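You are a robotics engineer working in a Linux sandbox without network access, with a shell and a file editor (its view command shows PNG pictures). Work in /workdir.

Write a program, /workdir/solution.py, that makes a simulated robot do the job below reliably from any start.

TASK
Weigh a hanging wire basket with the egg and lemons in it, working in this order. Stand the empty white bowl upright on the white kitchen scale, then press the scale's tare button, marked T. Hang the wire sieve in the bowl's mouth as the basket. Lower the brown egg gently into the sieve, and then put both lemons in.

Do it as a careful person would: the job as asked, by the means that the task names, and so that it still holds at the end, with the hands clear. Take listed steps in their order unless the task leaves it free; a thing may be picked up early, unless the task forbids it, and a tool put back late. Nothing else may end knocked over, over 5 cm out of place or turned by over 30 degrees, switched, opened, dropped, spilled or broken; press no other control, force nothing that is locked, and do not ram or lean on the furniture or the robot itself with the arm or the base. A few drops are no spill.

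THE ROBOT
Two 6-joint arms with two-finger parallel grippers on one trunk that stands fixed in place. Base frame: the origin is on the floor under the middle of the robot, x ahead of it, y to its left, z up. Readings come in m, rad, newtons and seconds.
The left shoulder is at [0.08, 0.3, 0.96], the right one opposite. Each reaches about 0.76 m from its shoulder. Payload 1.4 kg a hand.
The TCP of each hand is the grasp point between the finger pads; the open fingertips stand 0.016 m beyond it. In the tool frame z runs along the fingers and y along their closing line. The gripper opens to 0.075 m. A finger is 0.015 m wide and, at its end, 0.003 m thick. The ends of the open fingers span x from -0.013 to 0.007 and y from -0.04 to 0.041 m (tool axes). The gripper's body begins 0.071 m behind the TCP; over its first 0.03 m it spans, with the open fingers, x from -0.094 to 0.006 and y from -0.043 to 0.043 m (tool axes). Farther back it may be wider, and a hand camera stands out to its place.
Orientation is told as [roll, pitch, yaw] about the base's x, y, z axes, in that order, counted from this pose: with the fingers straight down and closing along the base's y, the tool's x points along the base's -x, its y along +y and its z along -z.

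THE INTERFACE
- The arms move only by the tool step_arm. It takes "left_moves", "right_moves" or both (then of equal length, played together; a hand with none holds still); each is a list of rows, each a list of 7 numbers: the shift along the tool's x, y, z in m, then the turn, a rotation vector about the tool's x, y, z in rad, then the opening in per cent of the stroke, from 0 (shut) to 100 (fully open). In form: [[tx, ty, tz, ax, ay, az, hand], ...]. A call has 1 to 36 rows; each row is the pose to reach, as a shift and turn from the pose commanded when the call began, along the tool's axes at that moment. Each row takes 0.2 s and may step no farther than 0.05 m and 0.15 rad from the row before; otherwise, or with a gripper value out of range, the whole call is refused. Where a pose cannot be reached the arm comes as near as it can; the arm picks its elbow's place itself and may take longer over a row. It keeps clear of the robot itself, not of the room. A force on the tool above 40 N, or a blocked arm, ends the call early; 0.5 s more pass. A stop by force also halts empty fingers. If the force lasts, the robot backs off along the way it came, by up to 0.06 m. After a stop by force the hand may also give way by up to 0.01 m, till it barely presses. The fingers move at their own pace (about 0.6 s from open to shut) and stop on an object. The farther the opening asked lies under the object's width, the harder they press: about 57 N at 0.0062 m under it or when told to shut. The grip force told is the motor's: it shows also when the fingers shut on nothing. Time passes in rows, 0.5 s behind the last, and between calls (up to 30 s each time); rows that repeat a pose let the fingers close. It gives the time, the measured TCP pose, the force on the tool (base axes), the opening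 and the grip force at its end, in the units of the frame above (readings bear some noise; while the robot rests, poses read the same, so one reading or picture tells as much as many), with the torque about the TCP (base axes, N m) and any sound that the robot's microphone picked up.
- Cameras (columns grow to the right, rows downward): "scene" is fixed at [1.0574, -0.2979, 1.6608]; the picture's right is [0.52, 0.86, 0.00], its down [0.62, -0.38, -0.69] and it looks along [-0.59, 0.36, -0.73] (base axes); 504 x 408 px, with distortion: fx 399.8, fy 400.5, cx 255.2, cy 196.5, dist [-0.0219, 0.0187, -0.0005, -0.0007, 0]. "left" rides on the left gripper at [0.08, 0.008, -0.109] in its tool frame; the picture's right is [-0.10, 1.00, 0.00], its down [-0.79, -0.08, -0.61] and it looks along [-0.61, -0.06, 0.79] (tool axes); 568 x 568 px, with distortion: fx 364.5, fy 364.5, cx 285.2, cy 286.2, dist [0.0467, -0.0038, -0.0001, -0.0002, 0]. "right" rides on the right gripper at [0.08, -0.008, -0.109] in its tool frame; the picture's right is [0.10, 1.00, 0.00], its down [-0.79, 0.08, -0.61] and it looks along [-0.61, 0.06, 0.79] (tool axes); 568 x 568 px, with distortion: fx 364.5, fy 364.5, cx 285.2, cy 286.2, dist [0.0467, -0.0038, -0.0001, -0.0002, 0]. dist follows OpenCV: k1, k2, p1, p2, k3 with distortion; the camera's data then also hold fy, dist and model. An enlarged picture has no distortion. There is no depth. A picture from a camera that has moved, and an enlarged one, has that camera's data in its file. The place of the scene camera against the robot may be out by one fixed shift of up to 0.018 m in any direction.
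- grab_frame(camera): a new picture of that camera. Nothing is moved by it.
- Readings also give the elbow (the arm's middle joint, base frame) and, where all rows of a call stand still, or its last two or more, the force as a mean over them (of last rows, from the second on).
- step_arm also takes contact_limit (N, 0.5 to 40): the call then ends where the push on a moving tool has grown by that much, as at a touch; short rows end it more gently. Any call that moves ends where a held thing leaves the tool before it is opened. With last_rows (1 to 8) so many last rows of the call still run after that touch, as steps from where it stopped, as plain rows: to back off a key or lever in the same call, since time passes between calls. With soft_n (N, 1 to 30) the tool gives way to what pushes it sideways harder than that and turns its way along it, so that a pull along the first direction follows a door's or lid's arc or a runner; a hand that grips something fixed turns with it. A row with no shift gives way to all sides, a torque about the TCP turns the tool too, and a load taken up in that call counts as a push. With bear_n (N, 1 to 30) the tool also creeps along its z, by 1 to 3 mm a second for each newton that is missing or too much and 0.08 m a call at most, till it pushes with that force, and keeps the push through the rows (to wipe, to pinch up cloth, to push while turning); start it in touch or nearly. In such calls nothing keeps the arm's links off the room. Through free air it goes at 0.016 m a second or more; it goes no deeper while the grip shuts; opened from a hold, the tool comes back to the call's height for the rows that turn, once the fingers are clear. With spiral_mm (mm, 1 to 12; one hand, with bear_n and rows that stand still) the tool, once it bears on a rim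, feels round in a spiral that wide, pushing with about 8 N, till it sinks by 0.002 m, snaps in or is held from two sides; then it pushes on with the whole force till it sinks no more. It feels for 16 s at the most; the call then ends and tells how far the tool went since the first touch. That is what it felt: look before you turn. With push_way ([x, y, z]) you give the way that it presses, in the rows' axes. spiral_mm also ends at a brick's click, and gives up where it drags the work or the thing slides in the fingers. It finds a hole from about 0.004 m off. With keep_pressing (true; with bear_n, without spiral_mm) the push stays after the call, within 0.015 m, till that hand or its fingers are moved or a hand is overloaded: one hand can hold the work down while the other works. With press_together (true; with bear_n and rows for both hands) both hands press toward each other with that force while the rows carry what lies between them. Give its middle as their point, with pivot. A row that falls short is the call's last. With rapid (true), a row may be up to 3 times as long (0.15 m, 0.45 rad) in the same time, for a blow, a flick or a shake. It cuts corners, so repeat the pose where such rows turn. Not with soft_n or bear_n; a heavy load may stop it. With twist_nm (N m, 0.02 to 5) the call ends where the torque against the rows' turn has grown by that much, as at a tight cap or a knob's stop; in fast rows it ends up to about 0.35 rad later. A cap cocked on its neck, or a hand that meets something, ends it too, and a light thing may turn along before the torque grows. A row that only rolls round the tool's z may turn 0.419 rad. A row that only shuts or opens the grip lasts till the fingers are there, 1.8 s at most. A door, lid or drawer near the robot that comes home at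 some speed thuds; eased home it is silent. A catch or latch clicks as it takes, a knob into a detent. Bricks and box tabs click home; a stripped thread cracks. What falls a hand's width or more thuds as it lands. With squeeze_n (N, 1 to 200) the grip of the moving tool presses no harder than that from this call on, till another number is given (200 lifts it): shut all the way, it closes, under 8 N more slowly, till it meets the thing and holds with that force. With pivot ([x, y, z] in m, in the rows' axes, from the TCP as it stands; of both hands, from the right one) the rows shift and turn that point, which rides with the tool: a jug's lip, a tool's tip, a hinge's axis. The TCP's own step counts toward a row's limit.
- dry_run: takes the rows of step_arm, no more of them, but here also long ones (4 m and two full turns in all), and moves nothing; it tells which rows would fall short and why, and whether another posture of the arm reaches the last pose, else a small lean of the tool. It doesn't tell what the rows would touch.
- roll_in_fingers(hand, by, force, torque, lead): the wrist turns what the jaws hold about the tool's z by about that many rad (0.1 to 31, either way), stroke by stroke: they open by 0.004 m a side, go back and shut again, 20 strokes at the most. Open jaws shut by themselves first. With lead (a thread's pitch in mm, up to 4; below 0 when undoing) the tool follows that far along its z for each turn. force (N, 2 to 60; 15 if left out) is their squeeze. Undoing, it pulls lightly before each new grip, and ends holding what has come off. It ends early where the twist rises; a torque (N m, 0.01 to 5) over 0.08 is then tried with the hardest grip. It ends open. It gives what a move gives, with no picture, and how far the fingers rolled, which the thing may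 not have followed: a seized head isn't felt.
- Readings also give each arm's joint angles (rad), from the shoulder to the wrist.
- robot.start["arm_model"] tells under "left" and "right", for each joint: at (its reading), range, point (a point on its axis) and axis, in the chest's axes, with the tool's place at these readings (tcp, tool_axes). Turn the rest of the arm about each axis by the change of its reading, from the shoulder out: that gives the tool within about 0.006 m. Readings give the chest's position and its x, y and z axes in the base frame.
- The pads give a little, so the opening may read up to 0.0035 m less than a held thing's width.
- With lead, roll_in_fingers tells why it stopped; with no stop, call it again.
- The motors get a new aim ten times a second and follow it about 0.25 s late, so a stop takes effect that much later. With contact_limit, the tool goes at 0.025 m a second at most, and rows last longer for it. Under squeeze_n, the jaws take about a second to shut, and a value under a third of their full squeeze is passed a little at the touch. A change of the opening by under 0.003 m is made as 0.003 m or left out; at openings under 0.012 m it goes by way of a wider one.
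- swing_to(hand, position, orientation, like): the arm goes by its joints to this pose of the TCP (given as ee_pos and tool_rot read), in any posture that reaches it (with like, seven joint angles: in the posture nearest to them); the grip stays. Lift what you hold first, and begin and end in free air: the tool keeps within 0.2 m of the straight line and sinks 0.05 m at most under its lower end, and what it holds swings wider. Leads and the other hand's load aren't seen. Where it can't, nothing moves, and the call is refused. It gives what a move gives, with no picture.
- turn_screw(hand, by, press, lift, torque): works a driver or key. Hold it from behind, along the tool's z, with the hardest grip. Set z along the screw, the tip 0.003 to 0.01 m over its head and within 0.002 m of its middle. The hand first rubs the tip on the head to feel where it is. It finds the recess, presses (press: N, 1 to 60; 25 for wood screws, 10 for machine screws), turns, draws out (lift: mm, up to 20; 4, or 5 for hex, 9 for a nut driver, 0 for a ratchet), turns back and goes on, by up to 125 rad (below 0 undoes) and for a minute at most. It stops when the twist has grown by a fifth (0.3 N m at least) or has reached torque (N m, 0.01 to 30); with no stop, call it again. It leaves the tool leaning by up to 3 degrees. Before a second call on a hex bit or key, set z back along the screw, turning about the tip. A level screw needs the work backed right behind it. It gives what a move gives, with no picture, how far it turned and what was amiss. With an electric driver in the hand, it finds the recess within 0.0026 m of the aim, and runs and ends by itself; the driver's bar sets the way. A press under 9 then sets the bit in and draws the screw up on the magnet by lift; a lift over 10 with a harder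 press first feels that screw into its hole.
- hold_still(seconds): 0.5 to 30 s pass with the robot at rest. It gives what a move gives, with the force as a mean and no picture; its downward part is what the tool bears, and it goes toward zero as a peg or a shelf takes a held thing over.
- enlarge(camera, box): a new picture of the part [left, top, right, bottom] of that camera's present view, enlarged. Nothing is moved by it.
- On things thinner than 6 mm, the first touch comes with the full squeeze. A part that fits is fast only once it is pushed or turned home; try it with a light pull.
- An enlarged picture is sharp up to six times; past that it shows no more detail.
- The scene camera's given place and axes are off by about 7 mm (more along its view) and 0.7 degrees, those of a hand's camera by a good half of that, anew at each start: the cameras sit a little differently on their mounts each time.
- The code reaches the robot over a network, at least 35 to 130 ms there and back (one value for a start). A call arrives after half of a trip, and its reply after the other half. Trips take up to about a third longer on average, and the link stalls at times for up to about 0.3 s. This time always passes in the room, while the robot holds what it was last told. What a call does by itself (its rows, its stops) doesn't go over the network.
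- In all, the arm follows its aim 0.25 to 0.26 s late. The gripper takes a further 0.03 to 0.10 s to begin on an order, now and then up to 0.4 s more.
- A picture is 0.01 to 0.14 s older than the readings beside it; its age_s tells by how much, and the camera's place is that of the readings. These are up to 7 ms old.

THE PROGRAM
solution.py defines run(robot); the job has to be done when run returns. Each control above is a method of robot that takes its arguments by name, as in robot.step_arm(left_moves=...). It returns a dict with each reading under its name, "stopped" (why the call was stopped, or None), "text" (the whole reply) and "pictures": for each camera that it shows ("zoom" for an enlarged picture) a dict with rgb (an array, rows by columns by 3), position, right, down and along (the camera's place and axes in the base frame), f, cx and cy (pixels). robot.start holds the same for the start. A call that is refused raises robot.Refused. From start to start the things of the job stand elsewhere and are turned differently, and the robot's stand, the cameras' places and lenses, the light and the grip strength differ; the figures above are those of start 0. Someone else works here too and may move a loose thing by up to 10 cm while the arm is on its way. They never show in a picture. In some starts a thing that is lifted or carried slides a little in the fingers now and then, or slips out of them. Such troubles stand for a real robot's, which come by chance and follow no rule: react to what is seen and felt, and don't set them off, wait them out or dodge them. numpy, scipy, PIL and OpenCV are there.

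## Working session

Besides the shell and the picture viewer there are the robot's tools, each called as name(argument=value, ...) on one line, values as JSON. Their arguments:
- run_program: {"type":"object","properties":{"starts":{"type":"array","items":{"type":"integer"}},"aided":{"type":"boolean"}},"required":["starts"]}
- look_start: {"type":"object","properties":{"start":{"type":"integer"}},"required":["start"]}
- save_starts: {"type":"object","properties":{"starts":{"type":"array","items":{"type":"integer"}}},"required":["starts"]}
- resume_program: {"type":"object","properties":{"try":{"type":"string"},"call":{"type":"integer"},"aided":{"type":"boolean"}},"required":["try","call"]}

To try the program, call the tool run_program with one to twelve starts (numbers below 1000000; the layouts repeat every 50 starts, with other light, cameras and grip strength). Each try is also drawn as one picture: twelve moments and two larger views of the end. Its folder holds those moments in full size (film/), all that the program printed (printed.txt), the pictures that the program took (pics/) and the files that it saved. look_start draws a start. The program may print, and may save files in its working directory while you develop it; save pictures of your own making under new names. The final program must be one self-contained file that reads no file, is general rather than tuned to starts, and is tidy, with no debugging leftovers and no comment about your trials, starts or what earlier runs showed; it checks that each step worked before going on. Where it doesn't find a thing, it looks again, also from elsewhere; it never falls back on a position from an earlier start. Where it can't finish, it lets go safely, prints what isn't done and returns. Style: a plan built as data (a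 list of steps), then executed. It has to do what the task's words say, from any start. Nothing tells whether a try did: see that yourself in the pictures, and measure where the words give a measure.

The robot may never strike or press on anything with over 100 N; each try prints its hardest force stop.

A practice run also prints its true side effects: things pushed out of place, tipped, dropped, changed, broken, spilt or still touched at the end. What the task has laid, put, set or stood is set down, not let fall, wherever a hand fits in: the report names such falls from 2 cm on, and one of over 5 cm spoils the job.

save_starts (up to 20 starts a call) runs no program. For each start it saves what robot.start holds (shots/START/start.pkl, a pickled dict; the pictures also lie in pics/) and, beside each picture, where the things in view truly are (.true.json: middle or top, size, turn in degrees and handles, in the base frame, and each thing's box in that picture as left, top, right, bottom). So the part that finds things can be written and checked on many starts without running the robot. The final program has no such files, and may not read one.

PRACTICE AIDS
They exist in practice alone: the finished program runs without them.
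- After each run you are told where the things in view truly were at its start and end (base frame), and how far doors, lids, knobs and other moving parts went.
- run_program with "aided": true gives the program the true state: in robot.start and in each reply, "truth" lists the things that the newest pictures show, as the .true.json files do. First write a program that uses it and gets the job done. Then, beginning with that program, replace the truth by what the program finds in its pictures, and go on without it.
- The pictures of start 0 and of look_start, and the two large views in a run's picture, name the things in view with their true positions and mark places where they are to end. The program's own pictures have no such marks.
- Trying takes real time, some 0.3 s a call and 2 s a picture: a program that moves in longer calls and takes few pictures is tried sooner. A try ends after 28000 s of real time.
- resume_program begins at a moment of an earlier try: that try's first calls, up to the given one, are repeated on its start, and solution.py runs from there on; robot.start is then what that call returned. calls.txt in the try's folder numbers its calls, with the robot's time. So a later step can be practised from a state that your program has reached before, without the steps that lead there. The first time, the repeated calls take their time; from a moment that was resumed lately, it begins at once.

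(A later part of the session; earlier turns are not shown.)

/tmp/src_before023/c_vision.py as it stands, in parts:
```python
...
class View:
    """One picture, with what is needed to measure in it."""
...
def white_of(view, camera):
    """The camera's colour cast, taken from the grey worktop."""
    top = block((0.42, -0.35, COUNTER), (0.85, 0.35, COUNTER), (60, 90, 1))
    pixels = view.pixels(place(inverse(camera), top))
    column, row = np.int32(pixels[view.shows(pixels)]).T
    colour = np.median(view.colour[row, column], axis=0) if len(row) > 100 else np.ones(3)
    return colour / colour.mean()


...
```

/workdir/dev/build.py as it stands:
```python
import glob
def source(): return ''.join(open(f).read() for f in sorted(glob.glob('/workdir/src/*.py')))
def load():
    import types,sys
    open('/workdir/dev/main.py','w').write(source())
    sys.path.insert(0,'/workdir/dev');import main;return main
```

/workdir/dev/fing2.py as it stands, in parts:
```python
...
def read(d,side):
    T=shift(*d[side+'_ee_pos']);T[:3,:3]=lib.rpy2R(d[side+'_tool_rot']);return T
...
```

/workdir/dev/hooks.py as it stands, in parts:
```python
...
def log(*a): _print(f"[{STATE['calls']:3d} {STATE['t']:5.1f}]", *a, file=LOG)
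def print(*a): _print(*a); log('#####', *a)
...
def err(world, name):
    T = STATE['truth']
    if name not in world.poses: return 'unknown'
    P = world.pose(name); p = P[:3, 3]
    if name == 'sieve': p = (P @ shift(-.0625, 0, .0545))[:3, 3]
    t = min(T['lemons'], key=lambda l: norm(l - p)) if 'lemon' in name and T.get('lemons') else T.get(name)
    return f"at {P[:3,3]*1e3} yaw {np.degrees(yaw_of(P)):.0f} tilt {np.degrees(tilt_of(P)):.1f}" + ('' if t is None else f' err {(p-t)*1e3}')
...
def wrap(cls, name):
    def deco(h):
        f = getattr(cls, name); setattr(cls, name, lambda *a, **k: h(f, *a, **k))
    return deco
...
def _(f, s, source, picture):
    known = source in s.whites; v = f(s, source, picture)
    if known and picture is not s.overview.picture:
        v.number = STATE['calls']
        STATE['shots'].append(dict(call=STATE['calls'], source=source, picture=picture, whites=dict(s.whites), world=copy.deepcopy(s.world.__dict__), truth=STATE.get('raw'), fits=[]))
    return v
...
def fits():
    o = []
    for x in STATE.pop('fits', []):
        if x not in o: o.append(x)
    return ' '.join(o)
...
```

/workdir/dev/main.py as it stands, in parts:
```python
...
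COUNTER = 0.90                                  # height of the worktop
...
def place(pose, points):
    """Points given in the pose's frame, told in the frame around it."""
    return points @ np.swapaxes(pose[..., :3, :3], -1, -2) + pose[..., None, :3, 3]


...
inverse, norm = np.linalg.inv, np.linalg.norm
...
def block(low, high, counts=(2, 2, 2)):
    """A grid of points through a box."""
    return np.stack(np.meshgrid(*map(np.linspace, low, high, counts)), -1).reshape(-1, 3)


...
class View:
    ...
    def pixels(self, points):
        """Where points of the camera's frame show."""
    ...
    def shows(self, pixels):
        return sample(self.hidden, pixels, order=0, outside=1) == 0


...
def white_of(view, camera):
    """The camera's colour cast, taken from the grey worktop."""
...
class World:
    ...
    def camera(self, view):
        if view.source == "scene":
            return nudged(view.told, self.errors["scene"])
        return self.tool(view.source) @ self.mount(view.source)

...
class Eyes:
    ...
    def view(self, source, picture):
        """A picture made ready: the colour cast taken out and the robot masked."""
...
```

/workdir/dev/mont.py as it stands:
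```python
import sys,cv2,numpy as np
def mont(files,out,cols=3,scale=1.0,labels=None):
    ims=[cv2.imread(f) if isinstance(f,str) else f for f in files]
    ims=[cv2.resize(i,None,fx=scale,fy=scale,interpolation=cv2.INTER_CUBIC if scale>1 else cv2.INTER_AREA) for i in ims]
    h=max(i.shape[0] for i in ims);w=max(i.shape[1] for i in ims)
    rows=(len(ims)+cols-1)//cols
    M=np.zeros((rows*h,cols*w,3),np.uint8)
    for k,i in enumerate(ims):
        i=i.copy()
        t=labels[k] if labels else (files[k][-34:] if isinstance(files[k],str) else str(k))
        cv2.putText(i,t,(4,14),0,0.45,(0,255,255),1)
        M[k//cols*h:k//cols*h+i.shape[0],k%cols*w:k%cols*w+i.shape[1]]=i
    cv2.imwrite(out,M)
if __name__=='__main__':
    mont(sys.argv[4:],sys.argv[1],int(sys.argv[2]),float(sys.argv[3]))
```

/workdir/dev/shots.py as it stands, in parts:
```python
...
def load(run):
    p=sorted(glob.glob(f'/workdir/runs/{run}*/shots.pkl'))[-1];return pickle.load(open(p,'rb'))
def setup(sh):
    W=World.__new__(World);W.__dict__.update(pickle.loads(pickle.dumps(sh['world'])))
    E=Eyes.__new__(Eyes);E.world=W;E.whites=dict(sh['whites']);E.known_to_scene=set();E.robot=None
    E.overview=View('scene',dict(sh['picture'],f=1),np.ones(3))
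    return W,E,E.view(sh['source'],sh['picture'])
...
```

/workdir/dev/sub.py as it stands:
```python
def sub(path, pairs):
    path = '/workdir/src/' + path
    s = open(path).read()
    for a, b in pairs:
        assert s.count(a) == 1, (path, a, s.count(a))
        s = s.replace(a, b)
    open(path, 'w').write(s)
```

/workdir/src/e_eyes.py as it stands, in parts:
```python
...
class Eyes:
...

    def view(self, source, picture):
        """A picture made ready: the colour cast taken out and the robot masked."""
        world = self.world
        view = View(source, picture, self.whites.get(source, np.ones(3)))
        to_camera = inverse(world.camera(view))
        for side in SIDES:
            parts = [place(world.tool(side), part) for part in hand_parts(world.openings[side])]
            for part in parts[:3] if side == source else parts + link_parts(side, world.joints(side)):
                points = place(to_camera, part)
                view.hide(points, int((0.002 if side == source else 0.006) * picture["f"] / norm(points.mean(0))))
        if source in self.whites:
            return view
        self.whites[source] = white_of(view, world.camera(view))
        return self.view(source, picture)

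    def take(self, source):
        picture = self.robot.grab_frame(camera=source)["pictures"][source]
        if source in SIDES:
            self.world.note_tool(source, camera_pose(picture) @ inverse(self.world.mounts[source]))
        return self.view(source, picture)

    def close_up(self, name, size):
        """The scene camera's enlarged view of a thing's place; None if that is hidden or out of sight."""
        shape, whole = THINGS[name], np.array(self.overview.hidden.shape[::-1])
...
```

```bash
cd /workdir/dev && python3 - <<'EOF'
from shots import *
D=pickle.load(open('/tmp/first.pkl','rb'))
for s in D['018_start209']: print(s['call'],s['source'],[(f['name'][:3],round(f['shown'],2),round(f['match'],2)) for f in s['fits']])
EOF
head -42 ../runs/018_start209/log.txt | tail -32 | cut -c1-200
```

```text
32 left [('sca', np.float64(1.0), np.float64(0.05)), ('sca', np.float64(0.84), np.float64(0.27)), ('sca', np.float64(1.0), np.float64(0.05)), ('sca', np.float64(0.84), np.float64(0.27)), ('sca', np.float64(1.0), np.float64(0.05)), ('sca', np.float64(0.84), np.float64(0.27)), ('bow', np.float64(0.25), np.float64(0.2)), ('bow', np.float64(0.37), np.float64(0.23)), ('sie', np.float64(0.0), np.float64(0.0)), ('egg', 0.0, np.float64(0.0)), ('fir', 0.0, np.float64(0.0)), ('sec', np.float64(0.56), 0.0), ('sec', np.float64(0.34), np.float64(1.0))]
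35 left [('sca', np.float64(1.0), np.float64(0.93)), ('bow', np.float64(0.5), np.float64(0.97)), ('sie', np.float64(0.77), np.float64(0.38)), ('sie', np.float64(0.75), np.float64(0.45)), ('egg', np.float64(1.0), np.float64(0.84)), ('egg', np.float64(1.0), np.float64(0.84)), ('fir', 0.0, np.float64(0.0)), ('sec', np.float64(0.72), np.float64(1.0))]
37 left [('sca', np.float64(1.0), np.float64(0.95)), ('bow', np.float64(0.25), np.float64(1.0)), ('sie', np.float64(0.85), np.float64(0.44)), ('sie', np.float64(0.83), np.float64(0.39)), ('egg', np.float64(1.0), np.float64(0.97)), ('fir', 0.0, np.float64(0.0)), ('sec', np.float64(0.62), np.float64(0.95))]
40 right [('sca', np.float64(0.95), np.float64(0.99)), ('bow', np.float64(1.0), 0.0), ('bow', np.float64(1.0), 0.0), ('sie', np.float64(0.0), np.float64(0.0)), ('egg', 0.0, np.float64(0.0)), ('fir', 0.0, np.float64(0.8)), ('sec', np.float64(0.88), 0.0), ('sec', np.float64(0.88), 0.0)]
42 right [('sca', np.float64(0.97), np.float64(1.0)), ('bow', np.float64(0.63), 0.0), ('bow', np.float64(0.63), 0.0), ('sie', np.float64(0.0), np.float64(0.0)), ('egg', 0.0, np.float64(0.0)), ('fir', 0.0, np.float64(0.0)), ('sec', np.float64(0.56), 0.0), ('sec', np.float64(0.56), 0.0)]
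44 right [('sca', np.float64(0.96), np.float64(1.0)), ('bow', np.float64(0.43), 0.0), ('bow', np.float64(0.43), 0.0), ('sie', np.float64(0.0), np.float64(0.0)), ('egg', np.float64(0.5), 0.0), ('egg', np.float64(0.5), 0.0), ('fir', 0.0, np.float64(0.0)), ('sec', 0.0, np.float64(1.0))]
[  9  17.3]   travel left to [ 141.8  524.8 1093.4] tilt 37 off [2.1 0.9 1.7] 1.2 clr 58/99 F [2.2 0.7 1.6] w 75.0 g 0.1
[ 10  19.2]   travel right to [ 284.8 -381.8 1093.4] tilt 37 off [0.5 0.7 4.5] 0.9 clr 34/99 F [2.8 0.6 2.7] w 75.0 g 0.0
[ 12  19.2] look scale 0.88 [s12:1.00/0.88/0.4] at [627.5 -59.2 900. ] yaw 1 tilt 0.0 err [17.5 30.8 -0. ]
[ 12  19.2] find scale [] at [627.5 -59.2 900. ] yaw 1 tilt 0.0 err [17.5 30.8 -0. ]
[ 14  19.2] look bowl 0.98 [s14:1.00/0.98/0.8] at [642.  138.2 900.1] yaw -0 tilt 0.1 err [12.  28.2  0.1]
[ 14  19.2] find bowl [] at [642.  138.2 900.1] yaw -0 tilt 0.1 err [12.  28.2  0.1]
[ 17  19.2] look sieve 0.4 [s16:1.00/0.40/0.6 s16:1.00/0.38/0.5 s17:1.00/0.36/0.4 s17:1.00/0.37/1.3 s17:1.00/0.48/0.4 s17:1.00/0.40/0.8 s17:1.00/0.23/2.5 s17:1.00/0.31/2.5 s17:1.00/0.09/4.0 s17:0.95/0
[ 19  19.2] look sieve 0.69 [s18:1.00/0.40/0.3 s18:1.00/0.69/6.1 s19:1.00/0.48/2.1 s19:1.00/0.53/0.9 s19:1.00/0.48/1.9 s19:1.00/0.13/2.7 s19:1.00/0.13/2.8 s19:1.00/0.36/2.0 s19:1.00/0.69/5.9 s19:1.00/
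[ 20  61.3]   travel right to [ 523.3 -446.5 1082.4] tilt 26 off [-2.5  0.4  3.5] 1.0 clr 55/99 F [-7.9  3.6 -6.9] w 75.0 g 0.1
[ 23  61.3] look sieve 0.88 [r21:1.00/0.12/0.4 r21:1.00/0.19/2.4 s22:1.00/0.62/1.3 s22:1.00/0.60/1.3 s23:1.00/0.67/3.5 s23:1.00/0.81/8.2 s23:1.00/0.64/1.4 s23:1.00/0.62/5.0 s23:1.00/0.59/4.9 s23:1.00/
[ 23  61.3] find sieve [] at [ 659.2 -512.5  904. ] yaw 93 tilt 24.2 err [  13.5 -301.8  -18. ]
[ 24  76.6]   travel right to [ 284.8 -381.8 1093.4] tilt 37 off [ 1.2 -0.6 -0. ] 1.3 clr 43/99 F [ 2.8 -0.5  4.8] w 75.0 g 0.0
[ 26  76.6] look egg 0.84 [s26:1.00/0.84/0.6] at [ 492.1 -214.5  921. ] yaw -103 tilt 0.2 err [22.1 25.5  1. ]
[ 26  76.6] find egg [] at [ 492.1 -214.5  921. ] yaw -103 tilt 0.2 err [22.1 25.5  1. ]
[ 28  76.6] look first lemon 1.0 [s28:1.00/1.00/0.3] at [474.5 315.1 928.5] yaw -8 tilt 0.0 err [ 7.5 22.1 -0.5]
[ 28  76.6] find first lemon [] at [474.5 315.1 928.5] yaw -8 tilt 0.0 err [ 7.5 22.1 -0.5]
[ 30  76.6] look second lemon 0.97 [s30:1.00/0.97/0.7] at [457.8 -39.9 928.5] yaw 3 tilt 0.6 err [15.8 21.1  0.5]
[ 30  76.6] find second lemon [] at [457.8 -39.9 928.5] yaw 3 tilt 0.6 err [15.8 21.1  0.5]
[ 31  85.7]   travel left to [ 466.6  -10.6 1085.5] tilt 36 off [-3.4  1.7  3.5] 0.3 clr 72/99 F [-8.8  5.7 -7.1] w 75.0 g 0.0
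[ 33  85.7] look scale 0.96 [l32:1.00/0.05/0.4 l32:0.84/0.27/1.8 s33:0.91/0.96/0.7] at [626.2 -62.5 900. ] yaw 1 tilt 0.2 err [16.2 27.5 -0. ]
[ 34  89.5]   travel left to [ 468.5   25.2 1067.8] tilt 36 off [ 0.1 -1.6 -0.4] 0.6 clr 94/99 F [-4.3  3.4 -4. ] w 75.0 g 0.2
[ 35  89.5] look scale 1.0 [l35:1.00/0.93/1.1] at [624.3 -74.1 900. ] yaw 1 tilt 0.2 err [14.3 15.9 -0. ]
[ 36  92.9]   travel left to [ 505.3   48.9 1085.9] tilt 37 off [ 0.7 -0.5 -5.9] 0.8 clr 91/99 F [-1.1  1.1 -1.2] w 75.0 g 0.1
[ 37  92.9] look scale 1.0 [l37:1.00/0.95/0.4] at [623.6 -74.2 899.9] yaw 1 tilt 0.3 err [13.6 15.8 -0.1]
[ 38 101.8]   travel left to [ 141.8  524.8 1093.4] tilt 37 off [3.  4.3 0.6] 1.2 clr 94/99 F [1.7 3.1 3.9] w 75.0 g 0.1
[ 39 106.1]   travel right to [ 519.8 -156.3 1083.2] tilt 30 off [0.3 0.4 6.6] 1.1 clr 65/99 F [-9.5 -3.7 -6.3] w 75.0 g 0.0
[ 40 106.1] look scale 1.0 [r40:0.95/0.99/2.6] at [611.5 -88.4 899.9] yaw 0 tilt 0.2 err [ 1.5  1.6 -0.1]
[ 41 109.5]   travel right to [ 487.2 -137.9 1067.3] tilt 29 off [-0.7  2.  -4.4] 1.4 clr 94/99 F [3.7 3.1 3.6] w 75.0 g 0.0
[ 42 109.5] look scale 1.0 [r42:0.97/1.00/1.8] at [608.1 -92.  899.8] yaw 0 tilt 0.2 err [-1.9 -2.  -0.2]
[ 43 112.9]   travel right to [ 486.5 -108.7 1083.1] tilt 28 off [ 0.7 -0.8 -4.3] 0.6 clr 94/99 F [-2.9  0.7 -3.8] w 75.0 g 0.0
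[ 44 112.9] look scale 1.0 [r44:0.96/1.00/1.6] at [606.3 -94.  899.8] yaw -0 tilt 0.2 err [-3.7 -4.  -0.2]
[ 44 112.9] ##### stand the bowl on the scale
```

```bash
cd /workdir/dev && python3 - <<'EOF'
from shots import *
np.set_printoptions(precision=3)
S=load('018_start209')
for s in S:
    if s['source']=='right' and s['call']<50:
        W,E,v=setup(s);E.whites={};v=E.view('right',s['picture']);print(s['call'],s['whites'].get('right'),E.whites['right'])
EOF
python3 shots.py 018_start209 2 0.8 21 40
```

```text
21 [1. 1. 1.] [1. 1. 1.]
40 [1. 1. 1.] [0.892 0.987 1.12 ]
42 [1. 1. 1.] [0.872 0.981 1.147]
44 [1. 1. 1.] [0.873 0.982 1.145]
```

View /workdir/view/a.png

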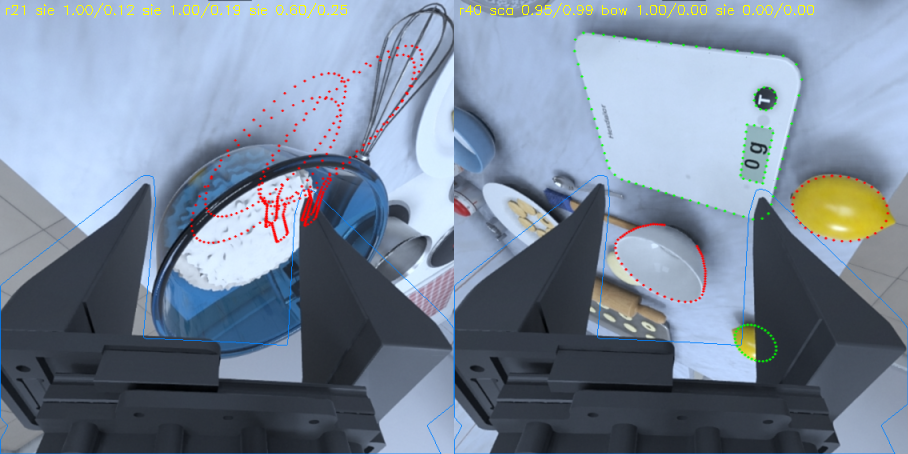

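```bash
cd /workdir/dev && python3 - <<'EOF'
from shots import *
D=pickle.load(open('/tmp/first.pkl','rb'))
N=[];dev=[]
for run,S in D.items():
    ws={}
    for s in S:
        W,E,v=setup(s);E.whites={s['source']:np.ones(3)};v=E.view(s['source'],s['picture']);cam=W.camera(v)
        top = block((0.42, -0.35, COUNTER), (0.85, 0.35, COUNTER), (60, 90, 1))
        px=v.pixels(place(inverse(cam),top));N.append(v.shows(px).sum());ws.setdefault(s['source'],[]).append(white_of(v,cam))
    for k,w in ws.items(): dev.append(np.ptp(np.array(w),axis=0).max())
print(np.percentile(N,[0,1,10,50,90,100]),np.percentile(dev,[50,90,99,100])*100)
EOF
```

```text
[2336.  2447.6 2810.  3178.  3443.  3655. ] [0.7 1.7 2.6 2.9]
```

```bash
cd /workdir && python3 - <<'EOF'
exec(open('/workdir/dev/sub.py').read())
sub('c_vision.py', [('''    """The camera's colour cast, taken from the grey worktop."""
''','''    """The camera's colour cast, taken from the middle of the grey worktop, and the share of that in sight."""
'''),('''    return colour / colour.mean()
''','''    return colour / colour.mean(), len(row) / len(top)
''')])
sub('e_eyes.py', [('''    def view(self, source, picture):
        """A picture made ready: the colour cast taken out and the robot masked."""
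        world = self.world
        view = View(source, picture, self.whites.get(source, np.ones(3)))
        to_camera = inverse(world.camera(view))
''','''    def masked(self, source, picture, white):
        """A view in which the robot is masked out."""
        world, view = self.world, View(source, picture, white)
        to_camera = inverse(world.camera(view))
'''),('''        if source in self.whites:
            return view
        self.whites[source] = white_of(view, world.camera(view))
        return self.view(source, picture)
''','''        return view

    def view(self, source, picture):
        """A picture made ready. A camera's colour cast is kept once it has been measured well."""
        white = self.whites.get(source)
        if white is None:
            raw = self.masked(source, picture, np.ones(3))
            white, share = white_of(raw, self.world.camera(raw))
            if share > 0.3:
                self.whites[source] = white
        return self.masked(source, picture, white)
''')])
s=open('/workdir/dev/hooks.py').read()
s=s.replace("known = source in s.whites; v = f(s, source, picture)\n    if known and picture is not s.overview.picture:","v = f(s, source, picture)\n    if picture is not s.overview.picture:")
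s+='''@wrap(Eyes, 'align')
def _(f, s, name, *a, **k):
    fits(); r = f(s, name, *a, **k)
    log(f'align {name} {r} [{fits()}]', err(s.world, name)); return r
'''
open('/workdir/dev/hooks.py','w').write(s)
EOF
python3 dev/faults.py; dev/mk.sh; cat runs/024_start21/printed.txt | head -40; cat dev/dg.py | head -50
```

```text
{}
1939 solution.py
bring the empty hands above the things
find the things
stand the bowl on the scale
setback: the bowl is not where it was
bring the empty hands above the things
find the things
stand the bowl on the scale
press the tare button
setback: the scale has moved
bring the empty hands above the things
press the tare button
hang the sieve in the bowl
lower the egg into the sieve
put the first lemon in
put the second lemon in
draw back and look the result over
all done
"digest of runs: dg.py 011 [starts]"
import sys,glob,re,pickle,numpy as np
np.set_printoptions(suppress=True,precision=0)
for d in sorted(glob.glob(f'/workdir/runs/{sys.argv[1]}_start*'),key=lambda d:int(d.split('start')[1])):
    if sys.argv[2:] and d.split('start')[1] not in sys.argv[2:]: continue
    L=open(d+'/log.txt').read().split('\n');o=[]
    for k,l in enumerate(L):
        c=l[1:4].strip()
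        if 'setback' in l or 'not done' in l or 'Error' in l: o.append(f'{c}:'+l.split('#####')[-1].strip()[:90])
        m=re.search(r'look ([a-z ]+) (None|[\d.]+) \[',l)
        if m and (m[2]=='None' or float(m[2])<.7): o.append(f"{c}:{m[1].replace(' lemon','')}{'*' if 'held' in l else ''}={m[2]}")
        if 'heard' in l and 'click' not in l: o.append(f'{c}:'+l.split('heard')[1][3:50])
    clr=[min(map(int,m)) for m in re.findall(r'clr (-?\d+)/(-?\d+)','\n'.join(L))]
    rel=[l.split('release ')[1] for l in L if 'release ' in l]
    print(d.split('/')[-1],L[-2][1:11],'path',min(clr,default=0),'|',' | '.join(rel),'\n    ','; '.join(o))
```

run_program(starts=[428,410,256,209,21,104], aided=true)

```text
start 428: the program ran to its end; ended at 433 s after 250 calls; force stops 0; side effects: none; picture: runs/027_start428/film.png
truly, at the start (base frame, m): cereal bowl middle [0.68, 0.06, 0.934], turned -180.0 degrees; kitchen scale pan top [0.678, -0.14, 0.918], turned -90.0 degrees; kitchen scale tare button middle [0.574, -0.195, 0.919], slid to -0.0 (shut 0.0, open 0.002); sieve middle [0.7, -0.34, 0.946], turned -180.0 degrees; egg middle [0.52, -0.29, 0.92], turned -22.0 degrees; lemon middle [0.476, -0.051, 0.928]; lemon middle [0.488, 0.25, 0.929]; kitchen scale middle [0.66, -0.14, 0.909], turned -90.0 degrees; top baking unit drawer middle [0.684, -0.488, 0.771], slid to 0.0 (shut 0.0, open 0.475); glass mixing bowl middle [0.6, -0.66, 0.959], turned -90.0 degrees; second baking unit drawer middle [0.684, -0.488, 0.629], slid to 0.0 (shut 0.0, open 0.475)
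truly, at the end (base frame, m): cereal bowl middle [0.668, -0.142, 0.952], turned 168.0 degrees; kitchen scale tare button middle [0.574, -0.195, 0.919], slid to -0.0 (shut 0.0, open 0.002); sieve middle [0.602, -0.145, 1.009], turned -178.0 degrees; egg middle [0.7, -0.123, 0.984], turned 89.0 degrees; lemon middle [0.667, -0.172, 0.989]; lemon middle [0.652, -0.115, 0.999]
truly, parts that move: kitchen scale tare button slides from 0 (shut) to 2 (open) mm: -0 at the start, -0 to 0.9 on the way, -0 at the end; top baking unit drawer slides from 0 (shut) to 475 (open) mm: 0 at the start, 0 to 0 on the way, 0 at the end; second baking unit drawer slides from 0 (shut) to 475 (open) mm: 0 at the start, 0 to 0 on the way, 0 at the end; right baking cupboard door turns from 0 (shut) to 108 (open) degrees: 0 at the start, 0 to 0 on the way, 0 at the end
bring the empty hands above the things
find the things
calibrate the left arm
calibrate the right arm
stand the bowl on the scale
press the tare button
hang the sieve in the bowl
lower the egg into the sieve
put the first lemon in
put the second lemon in
draw back and look the result over
all done

start 410: the program ran to its end; ended at 407 s after 230 calls; force stops 0; side effects: none; picture: runs/027_start410/film.png
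truly, at the start (base frame, m): cereal bowl middle [0.53, 0.16, 0.934], turned -180.0 degrees; kitchen scale pan top [0.528, -0.04, 0.918], turned -90.0 degrees; kitchen scale tare button middle [0.424, -0.095, 0.919], slid to -0.0 (shut 0.0, open 0.002); sieve middle [0.55, -0.24, 0.946], turned -180.0 degrees; egg middle [0.37, -0.19, 0.92], turned -22.0 degrees; lemon middle [0.346, 0.21, 0.928]; lemon middle [0.432, 0.319, 0.929]; glass mixing bowl middle [0.45, -0.56, 0.959], turned -90.0 degrees; biscuit dough middle [0.65, 0.3, 0.912]; top baking unit drawer middle [0.534, -0.388, 0.771], slid to 0.0 (shut 0.0, open 0.475); kitchen scale middle [0.51, -0.04, 0.909], turned -90.0 degrees; whisk middle [0.639, -0.552, 0.922], turned 62.0 degrees; pastry brush middle [0.7, 0.16, 0.906], turned -2.0 degrees
truly, at the end (base frame, m): cereal bowl middle [0.53, -0.043, 0.952], turned 163.0 degrees; kitchen scale pan top [0.528, -0.04, 0.918], turned -90.0 degrees; kitchen scale tare button middle [0.424, -0.095, 0.919], slid to -0.0 (shut 0.0, open 0.002); sieve middle [0.465, -0.049, 1.01], turned -176.0 degrees; egg middle [0.562, -0.04, 0.982], turned -79.0 degrees; lemon middle [0.525, -0.072, 0.989]; lemon middle [0.528, -0.009, 1.0]; glass mixing bowl middle [0.45, -0.56, 0.959], turned -90.0 degrees; top baking unit drawer middle [0.534, -0.388, 0.771], slid to 0.0 (shut 0.0, open 0.475); biscuit dough middle [0.65, 0.3, 0.912]; whisk middle [0.639, -0.552, 0.922], turned 62.0 degrees
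truly, parts that move: kitchen scale tare button slides from 0 (shut) to 2 (open) mm: -0 at the start, -0 to 1.5 on the way, -0 at the end; top baking unit drawer slides from 0 (shut) to 475 (open) mm: 0 at the start, 0 to 0 on the way, 0 at the end; right baking cupboard door turns from 0 (shut) to 108 (open) degrees: 0 at the start, 0 to 0 on the way, 0 at the end
find the things
calibrate the left arm
calibrate the right arm
stand the bowl on the scale
press the tare button
hang the sieve in the bowl
lower the egg into the sieve
put the first lemon in
put the second lemon in
draw back and look the result over
all done

start 256: the program ran to its end; ended at 429 s after 254 calls; force stops 0; side effects: none; picture: runs/027_start256/film.png
truly, at the start (base frame, m): cereal bowl middle [0.532, 0.146, 0.934], turned -79.0 degrees; kitchen scale pan top [0.578, -0.04, 0.918], turned -90.0 degrees; kitchen scale tare button middle [0.474, -0.095, 0.919], slid to -0.0 (shut 0.0, open 0.002); sieve middle [0.6, -0.24, 0.946], turned -180.0 degrees; egg middle [0.42, -0.19, 0.92], turned -22.0 degrees; lemon middle [0.392, 0.209, 0.928]; lemon middle [0.439, 0.297, 0.929]; top baking unit drawer middle [0.584, -0.388, 0.771], slid to 0.0 (shut 0.0, open 0.475); glass mixing bowl middle [0.5, -0.56, 0.959], turned -90.0 degrees; kitchen scale middle [0.56, -0.04, 0.909], turned -90.0 degrees; second baking unit drawer middle [0.584, -0.388, 0.629], slid to 0.0 (shut 0.0, open 0.475); biscuit dough middle [0.7, 0.3, 0.912]; right baking cupboard door middle [0.386, 0.134, 0.506], turned to 0.0 degrees (shut 0.0, open 108.0)
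truly, at the end (base frame, m): cereal bowl middle [0.576, -0.043, 0.952], turned -120.0 degrees; kitchen scale pan top [0.578, -0.04, 0.918], turned -90.0 degrees; kitchen scale tare button middle [0.474, -0.095, 0.919], slid to -0.0 (shut 0.0, open 0.002); sieve middle [0.512, -0.054, 1.009], turned -171.0 degrees; egg middle [0.6, -0.019, 0.983], turned -63.0 degrees; lemon middle [0.557, -0.009, 1.001]; lemon middle [0.57, -0.07, 0.99]; glass mixing bowl middle [0.5, -0.56, 0.959], turned -90.0 degrees; top baking unit drawer middle [0.584, -0.388, 0.771], slid to 0.0 (shut 0.0, open 0.475); biscuit dough middle [0.7, 0.3, 0.912]
truly, parts that move: kitchen scale tare button slides from 0 (shut) to 2 (open) mm: -0 at the start, -0 to 1.7 on the way, -0 at the end; top baking unit drawer slides from 0 (shut) to 475 (open) mm: 0 at the start, 0 to 0 on the way, 0 at the end; second baking unit drawer slides from 0 (shut) to 475 (open) mm: 0 at the start, 0 to 0 on the way, 0 at the end; right baking cupboard door turns from 0 (shut) to 108 (open) degrees: 0 at the start, 0 to 0 on the way, 0 at the end
bring the empty hands above the things
find the things
calibrate the left arm
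calibrate the right arm
stand the bowl on the scale
press the tare button
hang the sieve in the bowl
lower the egg into the sieve
put the first lemon in
put the second lemon in
draw back and look the result over
all done

start 209: the program ran to its end; ended at 523 s after 286 calls; force stops 0; side effects: none; picture: runs/027_start209/film.png
truly, at the start (base frame, m): cereal bowl middle [0.63, 0.11, 0.934], turned -180.0 degrees; kitchen scale pan top [0.628, -0.09, 0.918], turned -90.0 degrees; kitchen scale tare button middle [0.524, -0.145, 0.919], slid to -0.0 (shut 0.0, open 0.002); sieve middle [0.65, -0.29, 0.946], turned -180.0 degrees; egg middle [0.47, -0.24, 0.92], turned -22.0 degrees; lemon middle [0.442, -0.061, 0.928]; lemon middle [0.467, 0.293, 0.929]; kitchen scale middle [0.61, -0.09, 0.909], turned -90.0 degrees; top baking unit drawer middle [0.634, -0.438, 0.771], slid to 0.0 (shut 0.0, open 0.475); glass mixing bowl middle [0.55, -0.61, 0.959], turned -90.0 degrees; second baking unit drawer middle [0.634, -0.438, 0.629], slid to 0.0 (shut 0.0, open 0.475); biscuit dough middle [0.75, 0.25, 0.912]
truly, at the end (base frame, m): cereal bowl middle [0.617, -0.089, 0.952], turned -166.0 degrees; kitchen scale tare button middle [0.524, -0.145, 0.919], slid to -0.0 (shut 0.0, open 0.002); sieve middle [0.556, -0.112, 1.008], turned -159.0 degrees; egg middle [0.653, -0.085, 0.983], turned 5.0 degrees; lemon middle [0.599, -0.059, 0.993]; lemon middle [0.614, -0.119, 0.99]; glass mixing bowl middle [0.55, -0.61, 0.959], turned -90.0 degrees
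truly, parts that move: kitchen scale tare button slides from 0 (shut) to 2 (open) mm: -0 at the start, -0 to 1.4 on the way, -0 at the end; top baking unit drawer slides from 0 (shut) to 475 (open) mm: 0 at the start, 0 to 0 on the way, 0 at the end; second baking unit drawer slides from 0 (shut) to 475 (open) mm: 0 at the start, 0 to 0 on the way, 0 at the end; third baking unit drawer slides from 0 (shut) to 475 (open) mm: 0 at the start, 0 to 0 on the way, 0 at the end; right baking cupboard door turns from 0 (shut) to 108 (open) degrees: 0 at the start, 0 to 0 on the way, 0 at the end
bring the empty hands above the things
find the things
calibrate the left arm
calibrate the right arm
stand the bowl on the scale
press the tare button
hang the sieve in the bowl
setback: the sieve has moved
bring the empty hands above the things
hang the sieve in the bowl
lower the egg into the sieve
put the first lemon in
put the second lemon in
draw back and look the result over
all done

start 21: the program ran to its end; ended at 548 s after 308 calls; force stops 0; side effects: none; picture: runs/027_start21/film.png
truly, at the start (base frame, m): cereal bowl middle [0.58, 0.16, 0.934], turned -180.0 degrees; kitchen scale pan top [0.578, -0.04, 0.918], turned -90.0 degrees; kitchen scale tare button middle [0.474, -0.095, 0.919], slid to -0.0 (shut 0.0, open 0.002); sieve middle [0.6, -0.24, 0.946], turned -180.0 degrees; egg middle [0.42, -0.19, 0.92], turned -22.0 degrees; lemon middle [0.413, 0.124, 0.928]; lemon middle [0.506, 0.304, 0.929]; top baking unit drawer middle [0.584, -0.388, 0.771], slid to 0.0 (shut 0.0, open 0.475); glass mixing bowl middle [0.5, -0.56, 0.959], turned -90.0 degrees; kitchen scale middle [0.56, -0.04, 0.909], turned -90.0 degrees; second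 baking unit drawer middle [0.584, -0.388, 0.629], slid to 0.0 (shut 0.0, open 0.475); biscuit dough middle [0.7, 0.3, 0.912]; right baking cupboard door middle [0.386, 0.134, 0.506], turned to 0.0 degrees (shut 0.0, open 108.0)
truly, at the end (base frame, m): cereal bowl middle [0.571, -0.039, 0.952], turned -170.0 degrees; kitchen scale tare button middle [0.474, -0.095, 0.919], slid to -0.0 (shut 0.0, open 0.002); sieve middle [0.505, -0.041, 1.008], turned -178.0 degrees; egg middle [0.6, -0.024, 0.983], turned -43.0 degrees; lemon middle [0.557, -0.012, 0.999]; lemon middle [0.577, -0.072, 0.993]; glass mixing bowl middle [0.5, -0.56, 0.959], turned -90.0 degrees; top baking unit drawer middle [0.584, -0.388, 0.771], slid to 0.0 (shut 0.0, open 0.475)
truly, parts that move: kitchen scale tare button slides from 0 (shut) to 2 (open) mm: -0 at the start, -0 to 1.6 on the way, -0 at the end; top baking unit drawer slides from 0 (shut) to 475 (open) mm: 0 at the start, 0 to 0 on the way, 0 at the end; second baking unit drawer slides from 0 (shut) to 475 (open) mm: 0 at the start, 0 to 0 on the way, 0 at the end; right baking cupboard door turns from 0 (shut) to 108 (open) degrees: 0 at the start, 0 to 0 on the way, 0 at the end
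bring the empty hands above the things
find the things
calibrate the left arm
calibrate the right arm
stand the bowl on the scale
setback: there is no free way to the scale
bring the empty hands above the things
find the things
stand the bowl on the scale
press the tare button
hang the sieve in the bowl
lower the egg into the sieve
put the first lemon in
put the second lemon in
draw back and look the result over
all done

start 104: the program ran to its end; ended at 444 s after 267 calls; force stops 0; side effects: none; picture: runs/027_start104/film.png
truly, at the start (base frame, m): cereal bowl middle [0.63, 0.11, 0.934], turned -180.0 degrees; kitchen scale pan top [0.628, -0.09, 0.918], turned -90.0 degrees; kitchen scale tare button middle [0.524, -0.145, 0.919], slid to -0.0 (shut 0.0, open 0.002); sieve middle [0.65, -0.29, 0.946], turned -180.0 degrees; egg middle [0.47, -0.24, 0.92], turned -22.0 degrees; lemon middle [0.438, 0.083, 0.928]; lemon middle [0.446, 0.259, 0.929]; kitchen scale middle [0.61, -0.09, 0.909], turned -90.0 degrees; top baking unit drawer middle [0.634, -0.438, 0.771], slid to 0.0 (shut 0.0, open 0.475); glass mixing bowl middle [0.55, -0.61, 0.959], turned -90.0 degrees; second baking unit drawer middle [0.634, -0.438, 0.629], slid to 0.0 (shut 0.0, open 0.475); biscuit dough middle [0.75, 0.25, 0.912]
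truly, at the end (base frame, m): cereal bowl middle [0.615, -0.086, 0.952], turned 156.0 degrees; kitchen scale pan top [0.628, -0.09, 0.918], turned -90.0 degrees; kitchen scale tare button middle [0.524, -0.145, 0.919], slid to -0.0 (shut 0.0, open 0.002); sieve middle [0.55, -0.09, 1.009], turned -177.0 degrees; egg middle [0.651, -0.094, 0.984], turned -75.0 degrees; lemon middle [0.624, -0.055, 0.992]; lemon middle [0.61, -0.121, 0.994]; glass mixing bowl middle [0.55, -0.61, 0.959], turned -90.0 degrees
truly, parts that move: kitchen scale tare button slides from 0 (shut) to 2 (open) mm: -0 at the start, -0 to 1.5 on the way, -0 at the end; top baking unit drawer slides from 0 (shut) to 475 (open) mm: 0 at the start, 0 to 0 on the way, 0 at the end; second baking unit drawer slides from 0 (shut) to 475 (open) mm: 0 at the start, 0 to 0 on the way, 0 at the end; right baking cupboard door turns from 0 (shut) to 108 (open) degrees: 0 at the start, 0 to 0 on the way, 0 at the end
bring the empty hands above the things
find the things
calibrate the left arm
calibrate the right arm
stand the bowl on the scale
press the tare button
hang the sieve in the bowl
lower the egg into the sieve
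put the first lemon in
put the second lemon in
draw back and look the result over
all done
```

```bash
cd /workdir && python3 dev/dg.py 027; awk '/stand the bowl/{f=1} /press the tare/{exit} f' runs/027_start21/log.txt | cut -c1-250 | head -70
```

```text
027_start21 307 547.2] path 16 | bow d2,0 c34 | sie d2,-2 c19 | egg d5,-4 c5 | fir d6,-21 c7 | sec d11,-20 c4 
     71:setback: there is no free way to the scale; 200:egg=None; 223:egg*=None; 253:first*=0.65; 255:egg=None; 259:first*=None
027_start104 266 443.7] path 8 | bow d3,-0 c36 | sie d1,-0 c35 | egg d5,-4 c6 | fir d13,-34 c4 | sec d4,-32 c10 
     178:egg*=None
027_start209 285 522.9] path -6 | bow d0,0 c33 | sie d2,-3 c73 | egg d10,-2 c5 | fir d9,-40 c8 | sec d7,-39 c8 
     17:sieve=0.4; 63:bowl*=None; 125:sieve=0.62; 125:setback: the sieve has moved; 197:egg*=None; 226:first*=0.69; 232:first*=None; 263:second*=0.65
027_start256 253 429.3] path 18 | bow d4,-0 c34 | sie d1,-0 c60 | egg d11,-2 c5 | fir d19,-29 c9 | sec d13,-32 c7 
     
027_start410 229 406.4] path 8 | bow d2,-0 c37 | sie d1,-1 c46 | egg d7,-6 c4 | fir d3,-23 c7 | sec d4,-35 c9 
     174:first*=0.6; 176:first*=0.53; 181:first*=None; 217:second*=0.67
027_start428 249 433.1] path 33 | bow d3,0 c40 | sie d1,-1 c65 | egg d16,-4 c4 | fir d7,-26 c8 | sec d27,-45 c1 
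     236:second*=0.62
[ 47  87.5] ##### stand the bowl on the scale
[ 48  92.1]   travel right to [ 284.8 -381.8 1093.4] tilt 37 off [-3.3 -1.1  1.8] 0.7 clr 54/99 F [2.3 0.  4.8] w 74.9 g 0.0
[ 49  92.1] plan grasp bowl BowlHand left 9.2 [245.6  66.8 -44.3 -59.5  -0.7   0.1   0. ] tilt 40
[ 49  92.1] plan grasp bowl BowlHand right 14.5 [-145.2  101.8   25.2  -18.3   -0.8   -0.     0.1] tilt 59
[ 50  97.8]   fingers left 44 F [ 0.9 -0.7  1.5] w 44.2 g 0.0 moved [-0.  -0.3 -0.1]
[ 51 100.6]   travel left to [ 491.5  173.8 1077.6] tilt 40 off [-2.4  2.7  2.9] 0.4 clr 58/99 F [-8.3  5.9 -7.3] w 44.2 g 0.1
[ 52 100.6] look bowl 1.0 [l52:0.58/0.97/1.0] at [583.8 154.6 900.2] yaw -0 tilt 0.0 err [ 3.8 -5.4  0.2]
[ 52 100.6] plan grasp bowl BowlHand left 9.3 [245.5  66.8 -35.  -60.6  -0.8  -0.   -0. ] tilt 40
[ 53 103.3]   slide left by [ 2.9 -5.1 -5.2] 0deg -> off [-2.2  0.2  0.8] 0.2 F [-1.9  2.  -0.7] w 44.2 g 0.1
[ 54 106.3]   slide left by [ 21.1  12.4 -97.4] 0deg -> off [ 2.6 -4.5  0.7] 0.8 F [ 0.8 -0.6  2.6] w 44.2 g 0.0
[ 55 107.1]   slide left by [-2.6  4.5 -0.7] 1deg -> off [ 0.5 -0.3 -7.5] 0.6 F [ 3.5 -1.6  1.3] w 44.2 g 0.1
[ 56 107.9]   slide left by [-0.5  0.3  7.5] 1deg -> off [ 0.  -0.1 -2.4] 0.3 F [-0.9  0.4 -1.1] w 44.2 g 0.1
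[ 58 107.9] look bowl 0.85 [s58:0.90/0.78/0.7 l57:0.53/0.84/1.5 l57:0.55/0.85/1.5] at [583.2 154.1 900.2] yaw -0 tilt 0.0 err [ 3.2 -5.9  0.2]
[ 59 109.6]   slide left by [ 10.3   8.2 -17.1] 0deg -> off [-1.  -0.  11.5] 1.1 F [ 1.  -1.7  2.1] w 44.2 g 0.1
[ 60 110.8]   slide left by [  7.5   4.3 -20.6] 1deg -> off [-1.1  1.2 -0.1] 0.3 F [-1.9 -0.1  1.5] w 44.2 g 0.0
[ 61 111.7]   slide left by [ 1.1 -1.2  0.1] 0deg -> off [-0.8  0.7 -4.1] 0.4 F [-4.2  1.9 -1.5] w 44.2 g 0.0
[ 62 112.5]   slide left by [ 0.8 -0.7  4.1] 0deg -> off [ 0.2 -1.2 -1.8] 0.2 F [-7.3  3.5 -2.9] w 44.2 g 0.1
[ 63 113.3]   slide left by [-0.2  1.2  1.8] 0deg -> off [ 0.5  1.3 -1.7] 0.3 F [-4.8  2.1 -1.5] w 44.2 g 0.1
[ 65 113.3] look bowl 0.89 [s65:0.83/0.74/0.6 l64:0.47/0.89/0.8] at [583.1 154.  900.2] yaw 0 tilt 0.1 err [ 3.1 -6.   0.2]
[ 66 121.4]   fingers left 0 F [ 0.5 -0.4  0.2] w 10.2 g 60.3 moved [-3.2  0.1 -1.4]
[ 67 122.8]   slide left by [ 0.  0. 30.] 0deg -> off [-11.8   3.3 -15.7] 4.0 F [-5.7  4.2 -6.5] w 10.2 g 59.9
[ 68 124.0]   slide left by [11.8 -3.3 15.7] 4deg -> off [-1.9  0.6 -7.2] 1.5 F [-4.3  1.1 -5. ] w 10.2 g 59.7
[ 71 124.0] look bowl 0.76 [s70:0.72/0.63/1.6 l69:0.50/1.00/1.7 s71:0.72/0.51/4.0 s71:0.75/0.71/3.9 s71:0.75/0.56/3.4 s71:0.77/0.74/2.8 s71:0.77/0.65/2.4 s71:0.75/0.29/1.8 s71:0.72/0.63/1.7 s71:0.73/0.64/1.8 s71:0.77/0.26/2.4 s71:0.77/0.28/2.4 s71:0.
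[ 71 124.0] slid bow [-3.2 -2.3  2.9]
[ 71 124.0] plan delivery bowl 2940.6 tilt 27 rel [ 2.1 12.1 22.7]
[ 71 124.0] ##### setback: there is no free way to the scale
[ 71 124.0] ##### bring the empty hands above the things
[ 72 128.5]   slide left by [ 0.  0. 20.] 0deg -> off [-1.  -0.4 -1. ] 0.2 F [-1.   0.7 -6.6] w 10.2 g 60.1
[ 73 132.7]   travel left to [527.2 197.6 986.5] tilt 20 off [ 1.6  0.8 13.3] 2.2 clr 67/37 F [-9.8  2.6 -8.3] w 10.2 g 59.8
[ 74 134.3]   slide left by [ -1.6  -0.8 -43.3] 2deg -> off [ 3.5 -1.6  5.1] 0.7 F [-5.1  1.8 -3.3] w 10.2 g 59.7
[ 75 135.1]   slide left by [-3.5  1.6 -5.1] 1deg -> off [ 6.9 -1.5  2.9] 1.6 F [-0.4  0.1 -0.8] w 10.2 g 60.3
[ 76 136.2]   slide left by [ -6.2   1.6 -11.1] 2deg -> off [ 5.4 -3.4 10.6] 2.2 F [ 4.3 -1.5  4. ] w 10.2 g 60.0
[ 77 139.2]   fingers left 30 F [ 0.   0.3 -0.2] w 30.1 g 0.0 moved [-0.4  0.4  0.3]
[ 78 141.2]   slide left by [-19.9  -7.1  56.1] 0deg -> off [  2.4   0.6 -13.8] 1.5 F [-0.3  1.3 -2.2] w 30.1 g 0.0
[ 79 142.6]   slide left by [-14.6   3.6  72.8] 8deg -> off [-0.7 -0.1 -0.3] 0.3 F [ 0.4  1.  -2.5] w 30.1 g 0.1
[ 80 144.6]   fingers left 75 F [-1.8  1.6 -2.4] w 74.9 g 0.1 moved [-1.3 -0.1  3.4]
[ 80 144.6] ##### find the things
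[ 81 147.3]   travel left to [ 284.8  381.8 1093.4] tilt 37 off [1.5 1.2 2.6] 0.6 clr 55/99 F [ 2.3 -0.8  2.7] w 74.9 g 0.1
[ 83 147.3] look bowl 0.72 [s83:1.00/0.72/0.2] at [569.7 130.3 900. ] yaw -0 tilt 0.0 err [ 3.7 -5.7  0. ]
[ 84 153.6]   travel left to [ 501.   188.5 1082.7] tilt 25 off [-2.5  1.   1.6] 0.4 clr 64/99 F [-6.8  1.9 -6. ] w 74.9 g 0.0
[ 85 153.6] find bowl [l85:0.93/0.80/1.1 l85:0.77/0.26/25.5 l85:1.00/0.17/37.3 l85:0.73/0.25/36.5 l85:0.88/0.21/19.8 l85:0.58/0.20/44.0 l85:0.93/0.64/2.0] at [569.8 130.5 900.1] yaw 0 tilt 0.0 err [ 3.8 -5.5  0.1]
[ 86 161.0]   travel left to [ 483.1  133.8 1081.5] tilt 24 off [-2.2 -2.5 -0.1] 1.2 clr 91/99 F [-8.3  1.9 -6.2] w 74.9 g 0.0
[ 87 161.0] look bowl 1.0 [l87:0.95/0.95/0.9] at [569.8 131.3 900.2] yaw 0 tilt 0.1 err [ 3.8 -4.7  0.2]
[ 88 168.1]   travel left to [ 502.9  184.9 1080.8] tilt 24 off [ 0.5  2.8 -5.9] 1.3 clr 89/99 F [-2.4  1.5 -2.5] w 74.9 g 0.1
[ 89 168.1] look bowl 1.0 [l89:0.92/0.80/0.4 l89:0.92/0.80/0.5] at [569.8 131.3 900.2] yaw 0 tilt 0.1 err [ 3.8 -4.7  0.2]
[ 89 168.1] ##### stand the bowl on the scale
[ 90 173.2]   travel left to [ 284.8  381.8 1093.4] tilt 37 off [-0.   0.4  4.3] 1.0 clr 62/99 F [ 2.2 -0.6  3.6] w 74.9 g 0.0
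[ 92 173.2] look bowl 0.73 [s92:1.00/0.73/0.4] at [569.8 131.3 900.2] yaw 0 tilt 0.1 err [ 3.8 -4.7  0.2]
[ 92 173.2] plan grasp bowl BowlHand left 9.1 [-304.6   67.4   95.4    8.9   -0.7   -0.1   -0. ] tilt 41
[ 92 173.2] plan grasp bowl BowlHand right 13.3 [-159.5   90.6   45.5    6.8   -0.8   -0.     0.1] tilt 53
[ 93 179.4]   fingers left 44 F [ 1.4 -1.   1.3] w 44.2 g 0.0 moved [-0.2  0.1 -0.2]
[ 94 183.8]   travel left to [ 483.1  166.9 1077.4] tilt 41 off [0.2 4.7 1. ] 0.9 clr 78/99 F [-3.6 -0.1 -2.3] w 44.2 g 0.0
[ 96 183.8] look bowl 0.7 [l95:0.57/0.62/0.6 s96:1.00/0.70/0.4] at [569.7 131.2 900.2] yaw 0 tilt 0.1 err [ 3.7 -4.8  0.2]
[ 96 183.8] plan grasp bowl BowlHand left 9.1 [-304.8   67.    93.6    5.6   -0.7   -0.    -0. ] tilt 41
[ 97 189.2]   slide left by [  7.8 -24.4 -98.3] 1deg -> off [-0.7 -2.6  3.5] 0.8 F [4.5 0.2 2.8] w 44.2 g 0.0
[ 98 190.0]   slide left by [ 0.7  2.6 -3.5] 1deg -> off [-0.7 -1.1  0.5] 0.4 F [-0.2  0.   1.5] w 44.2 g 0.1
[101 190.0] look bowl 0.85 [s100:0.88/0.68/0.7 l99:0.45/0.81/1.2 l99:0.45/0.85/1.2 s101:0.88/0.66/1.0 s101:1.00/0.28/85.0 s101:1.00/0.18/94.6 s101:0.88/0.23/113.1 s101:1.00/0.15/50.5 s101:1.00/0.23/70.7] at [569.8 131.3 900.2] yaw 0 tilt 0.1 err [ 3.
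[102 192.0]   slide left by [  5.9 -10.1 -20. ] 1deg -> off [-0.1  3.8 -0.6] 0.3 F [-0.5  0.9  1.8] w 44.2 g 0.1
[103 193.1]   slide left by [  3.1 -11.   -8.5] 0deg -> off [-1.7  0.9 -3. ] 0.6 F [-1.8  0.7  0.5] w 44.2 g 0.0
[104 193.9]   slide left by [ 1.7 -0.9  3. ] 1deg -> off [-1.3  0.7 -3.1] 0.7 F [-3.1  1.9 -0.2] w 44.2 g 0.0
[105 194.9]   slide left by [ 1.3 -0.7  3.1] 1deg -> off [ 2.1 -0.7 -1.3] 0.4 F [-5.7  0.3 -1.9] w 44.2 g 0.1
[106 195.7]   slide left by [-2.1  0.7  1.3] 0deg -> off [ 1.4  0.3 -1.3] 0.2 F [-2.4  0.7 -0.5] w 44.2 g 0.0
[109 195.7] look bowl 1.0 [s108:0.80/0.67/0.8 l107:0.45/1.00/0.8 s109:0.80/0.58/1.4 s109:1.00/0.30/81.0 s109:0.78/0.32/91.3 s109:1.00/0.17/94.9 s109:0.97/0.31/121.9 s109:1.00/0.20/65.6 s109:0.82/0.57/1.4 s109:0.78/0.34/95.6] at [569.8 131.3 900.2] ya
[110 199.3]   fingers left 0 F [-0.8  0.5 -0.1] w 10.6 g 53.9 moved [-2.   1.6  0.3]
[111 200.8]   slide left by [ 0.  0. 30.] 0deg -> off [-13.8   3.9 -16.9] 4.4 F [-5.2  0.4 -5.4] w 10.6 g 53.6
[112 202.0]   slide left by [13.8 -3.9 16.9] 4deg -> off [-2.7  0.8 -3.9] 1.6 F [-5.2  1.4 -6.4] w 10.6 g 54.2
[115 202.0] look bowl 0.75 [s114:0.83/0.58/0.5 s114:0.85/0.53/0.8 l113:0.33/0.95/0.9 s115:0.83/0.28/6.3 s115:0.83/0.32/5.1 s115:0.83/0.32/4.8 s115:0.85/0.25/3.8 s115:0.85/0.29/3.2 s115:0.83/0.36/1.7 s115:0.85/0.43/0.8 s115:0.85/0.61/1.3 s115:0.85/0.5
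[115 202.0] slid bow [-1.5  1.5  1.3]
[115 202.0] plan delivery bowl 3.6 tilt 56 rel [10.5 -0.  18. ]
[116 212.1]   travel left to [ 536.2 -102.7  992.2] tilt 56 off [-2.6  1.3  0.9] 2.2 clr 73/47 F [-7.4  6.7 -5.5] w 10.6 g 53.1
```

```bash
cd /workdir && grep -a '^\[ 71' runs/027_start21/log.txt | head -1 | cut -c180-900; cd dev; python3 shots.py 027_start21 3 0.9 64 65 69 70 71 113; python3 - <<'EOF'
from shots import *
for s in load('027_start21'):
    if s['call'] in (64,65,69,70,71,83): print(s['call'],[{k:v for k,v in t.items() if k in('centre','turn','tilt','size')} for t in s['truth'] if t['name']=='cereal bowl'])
EOF
```

```text
2/0.63/1.7 s71:0.73/0.64/1.8 s71:0.77/0.26/2.4 s71:0.77/0.28/2.4 s71:0.73/0.34/3.6 s71:0.73/0.34/4.4 s71:0.73/0.32/4.3 s71:0.73/0.32/2.2 s71:0.75/0.64/5.9 s71:0.75/0.64/3.9 s71:0.77/0.72/3.1 s71:0.77/0.76/3.6 s71:0.77/0.57/2.7 s71:0.75/0.20/1.3 s71:0.75/0.29/2.2 s71:0.77/0.28/2.3 s71:0.77/0.24/2.2 s71:0.73/0.32/3.5 s71:0.73/0.34/4.2 s71:0.73/0.32/4.5 s71:0.72/0.33/4.0 s71:0.68/0.46/4.4 s71:0.68/0.46/3.9 s71:0.70/0.52/3.6 s71:0.77/0.65/2.7 s71:0.70/0.12/1.2 s71:0.72/0.63/1.6 s71:0.72/0.33/2.3 s71:0.73/0.34/4.8 s71:0.73/0.32/2.1 s71:0.72/0.56/3.1 s71:0.68/0.46/4.0 s71:0.70/0.45/3.3 s71:0.70/0.48/2.8 s71:0.77/0.67/2.6 s71:0.73/0.34/3.7 s71:0.73/0.34/4.3 s71:0.72/0.33/4.2 l69:0.65/0.67/0.4 l69:0.65/0.54/0.3] at [595
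64 [{'centre': [0.58, 0.16, 0.934], 'size': [0.15, 0.148, 0.068], 'tilt': 0}]
65 [{'centre': [0.58, 0.16, 0.934], 'size': [0.15, 0.148, 0.068], 'tilt': 0}]
69 [{'centre': [0.575, 0.162, 0.956], 'size': [0.15, 0.148, 0.068], 'tilt': 2}]
70 [{'centre': [0.575, 0.162, 0.956], 'size': [0.15, 0.148, 0.068], 'tilt': 2}]
71 [{'centre': [0.575, 0.162, 0.956], 'size': [0.15, 0.148, 0.068], 'tilt': 2}]
83 [{'centre': [0.566, 0.136, 0.934], 'size': [0.15, 0.148, 0.068], 'tilt': 0}]
```

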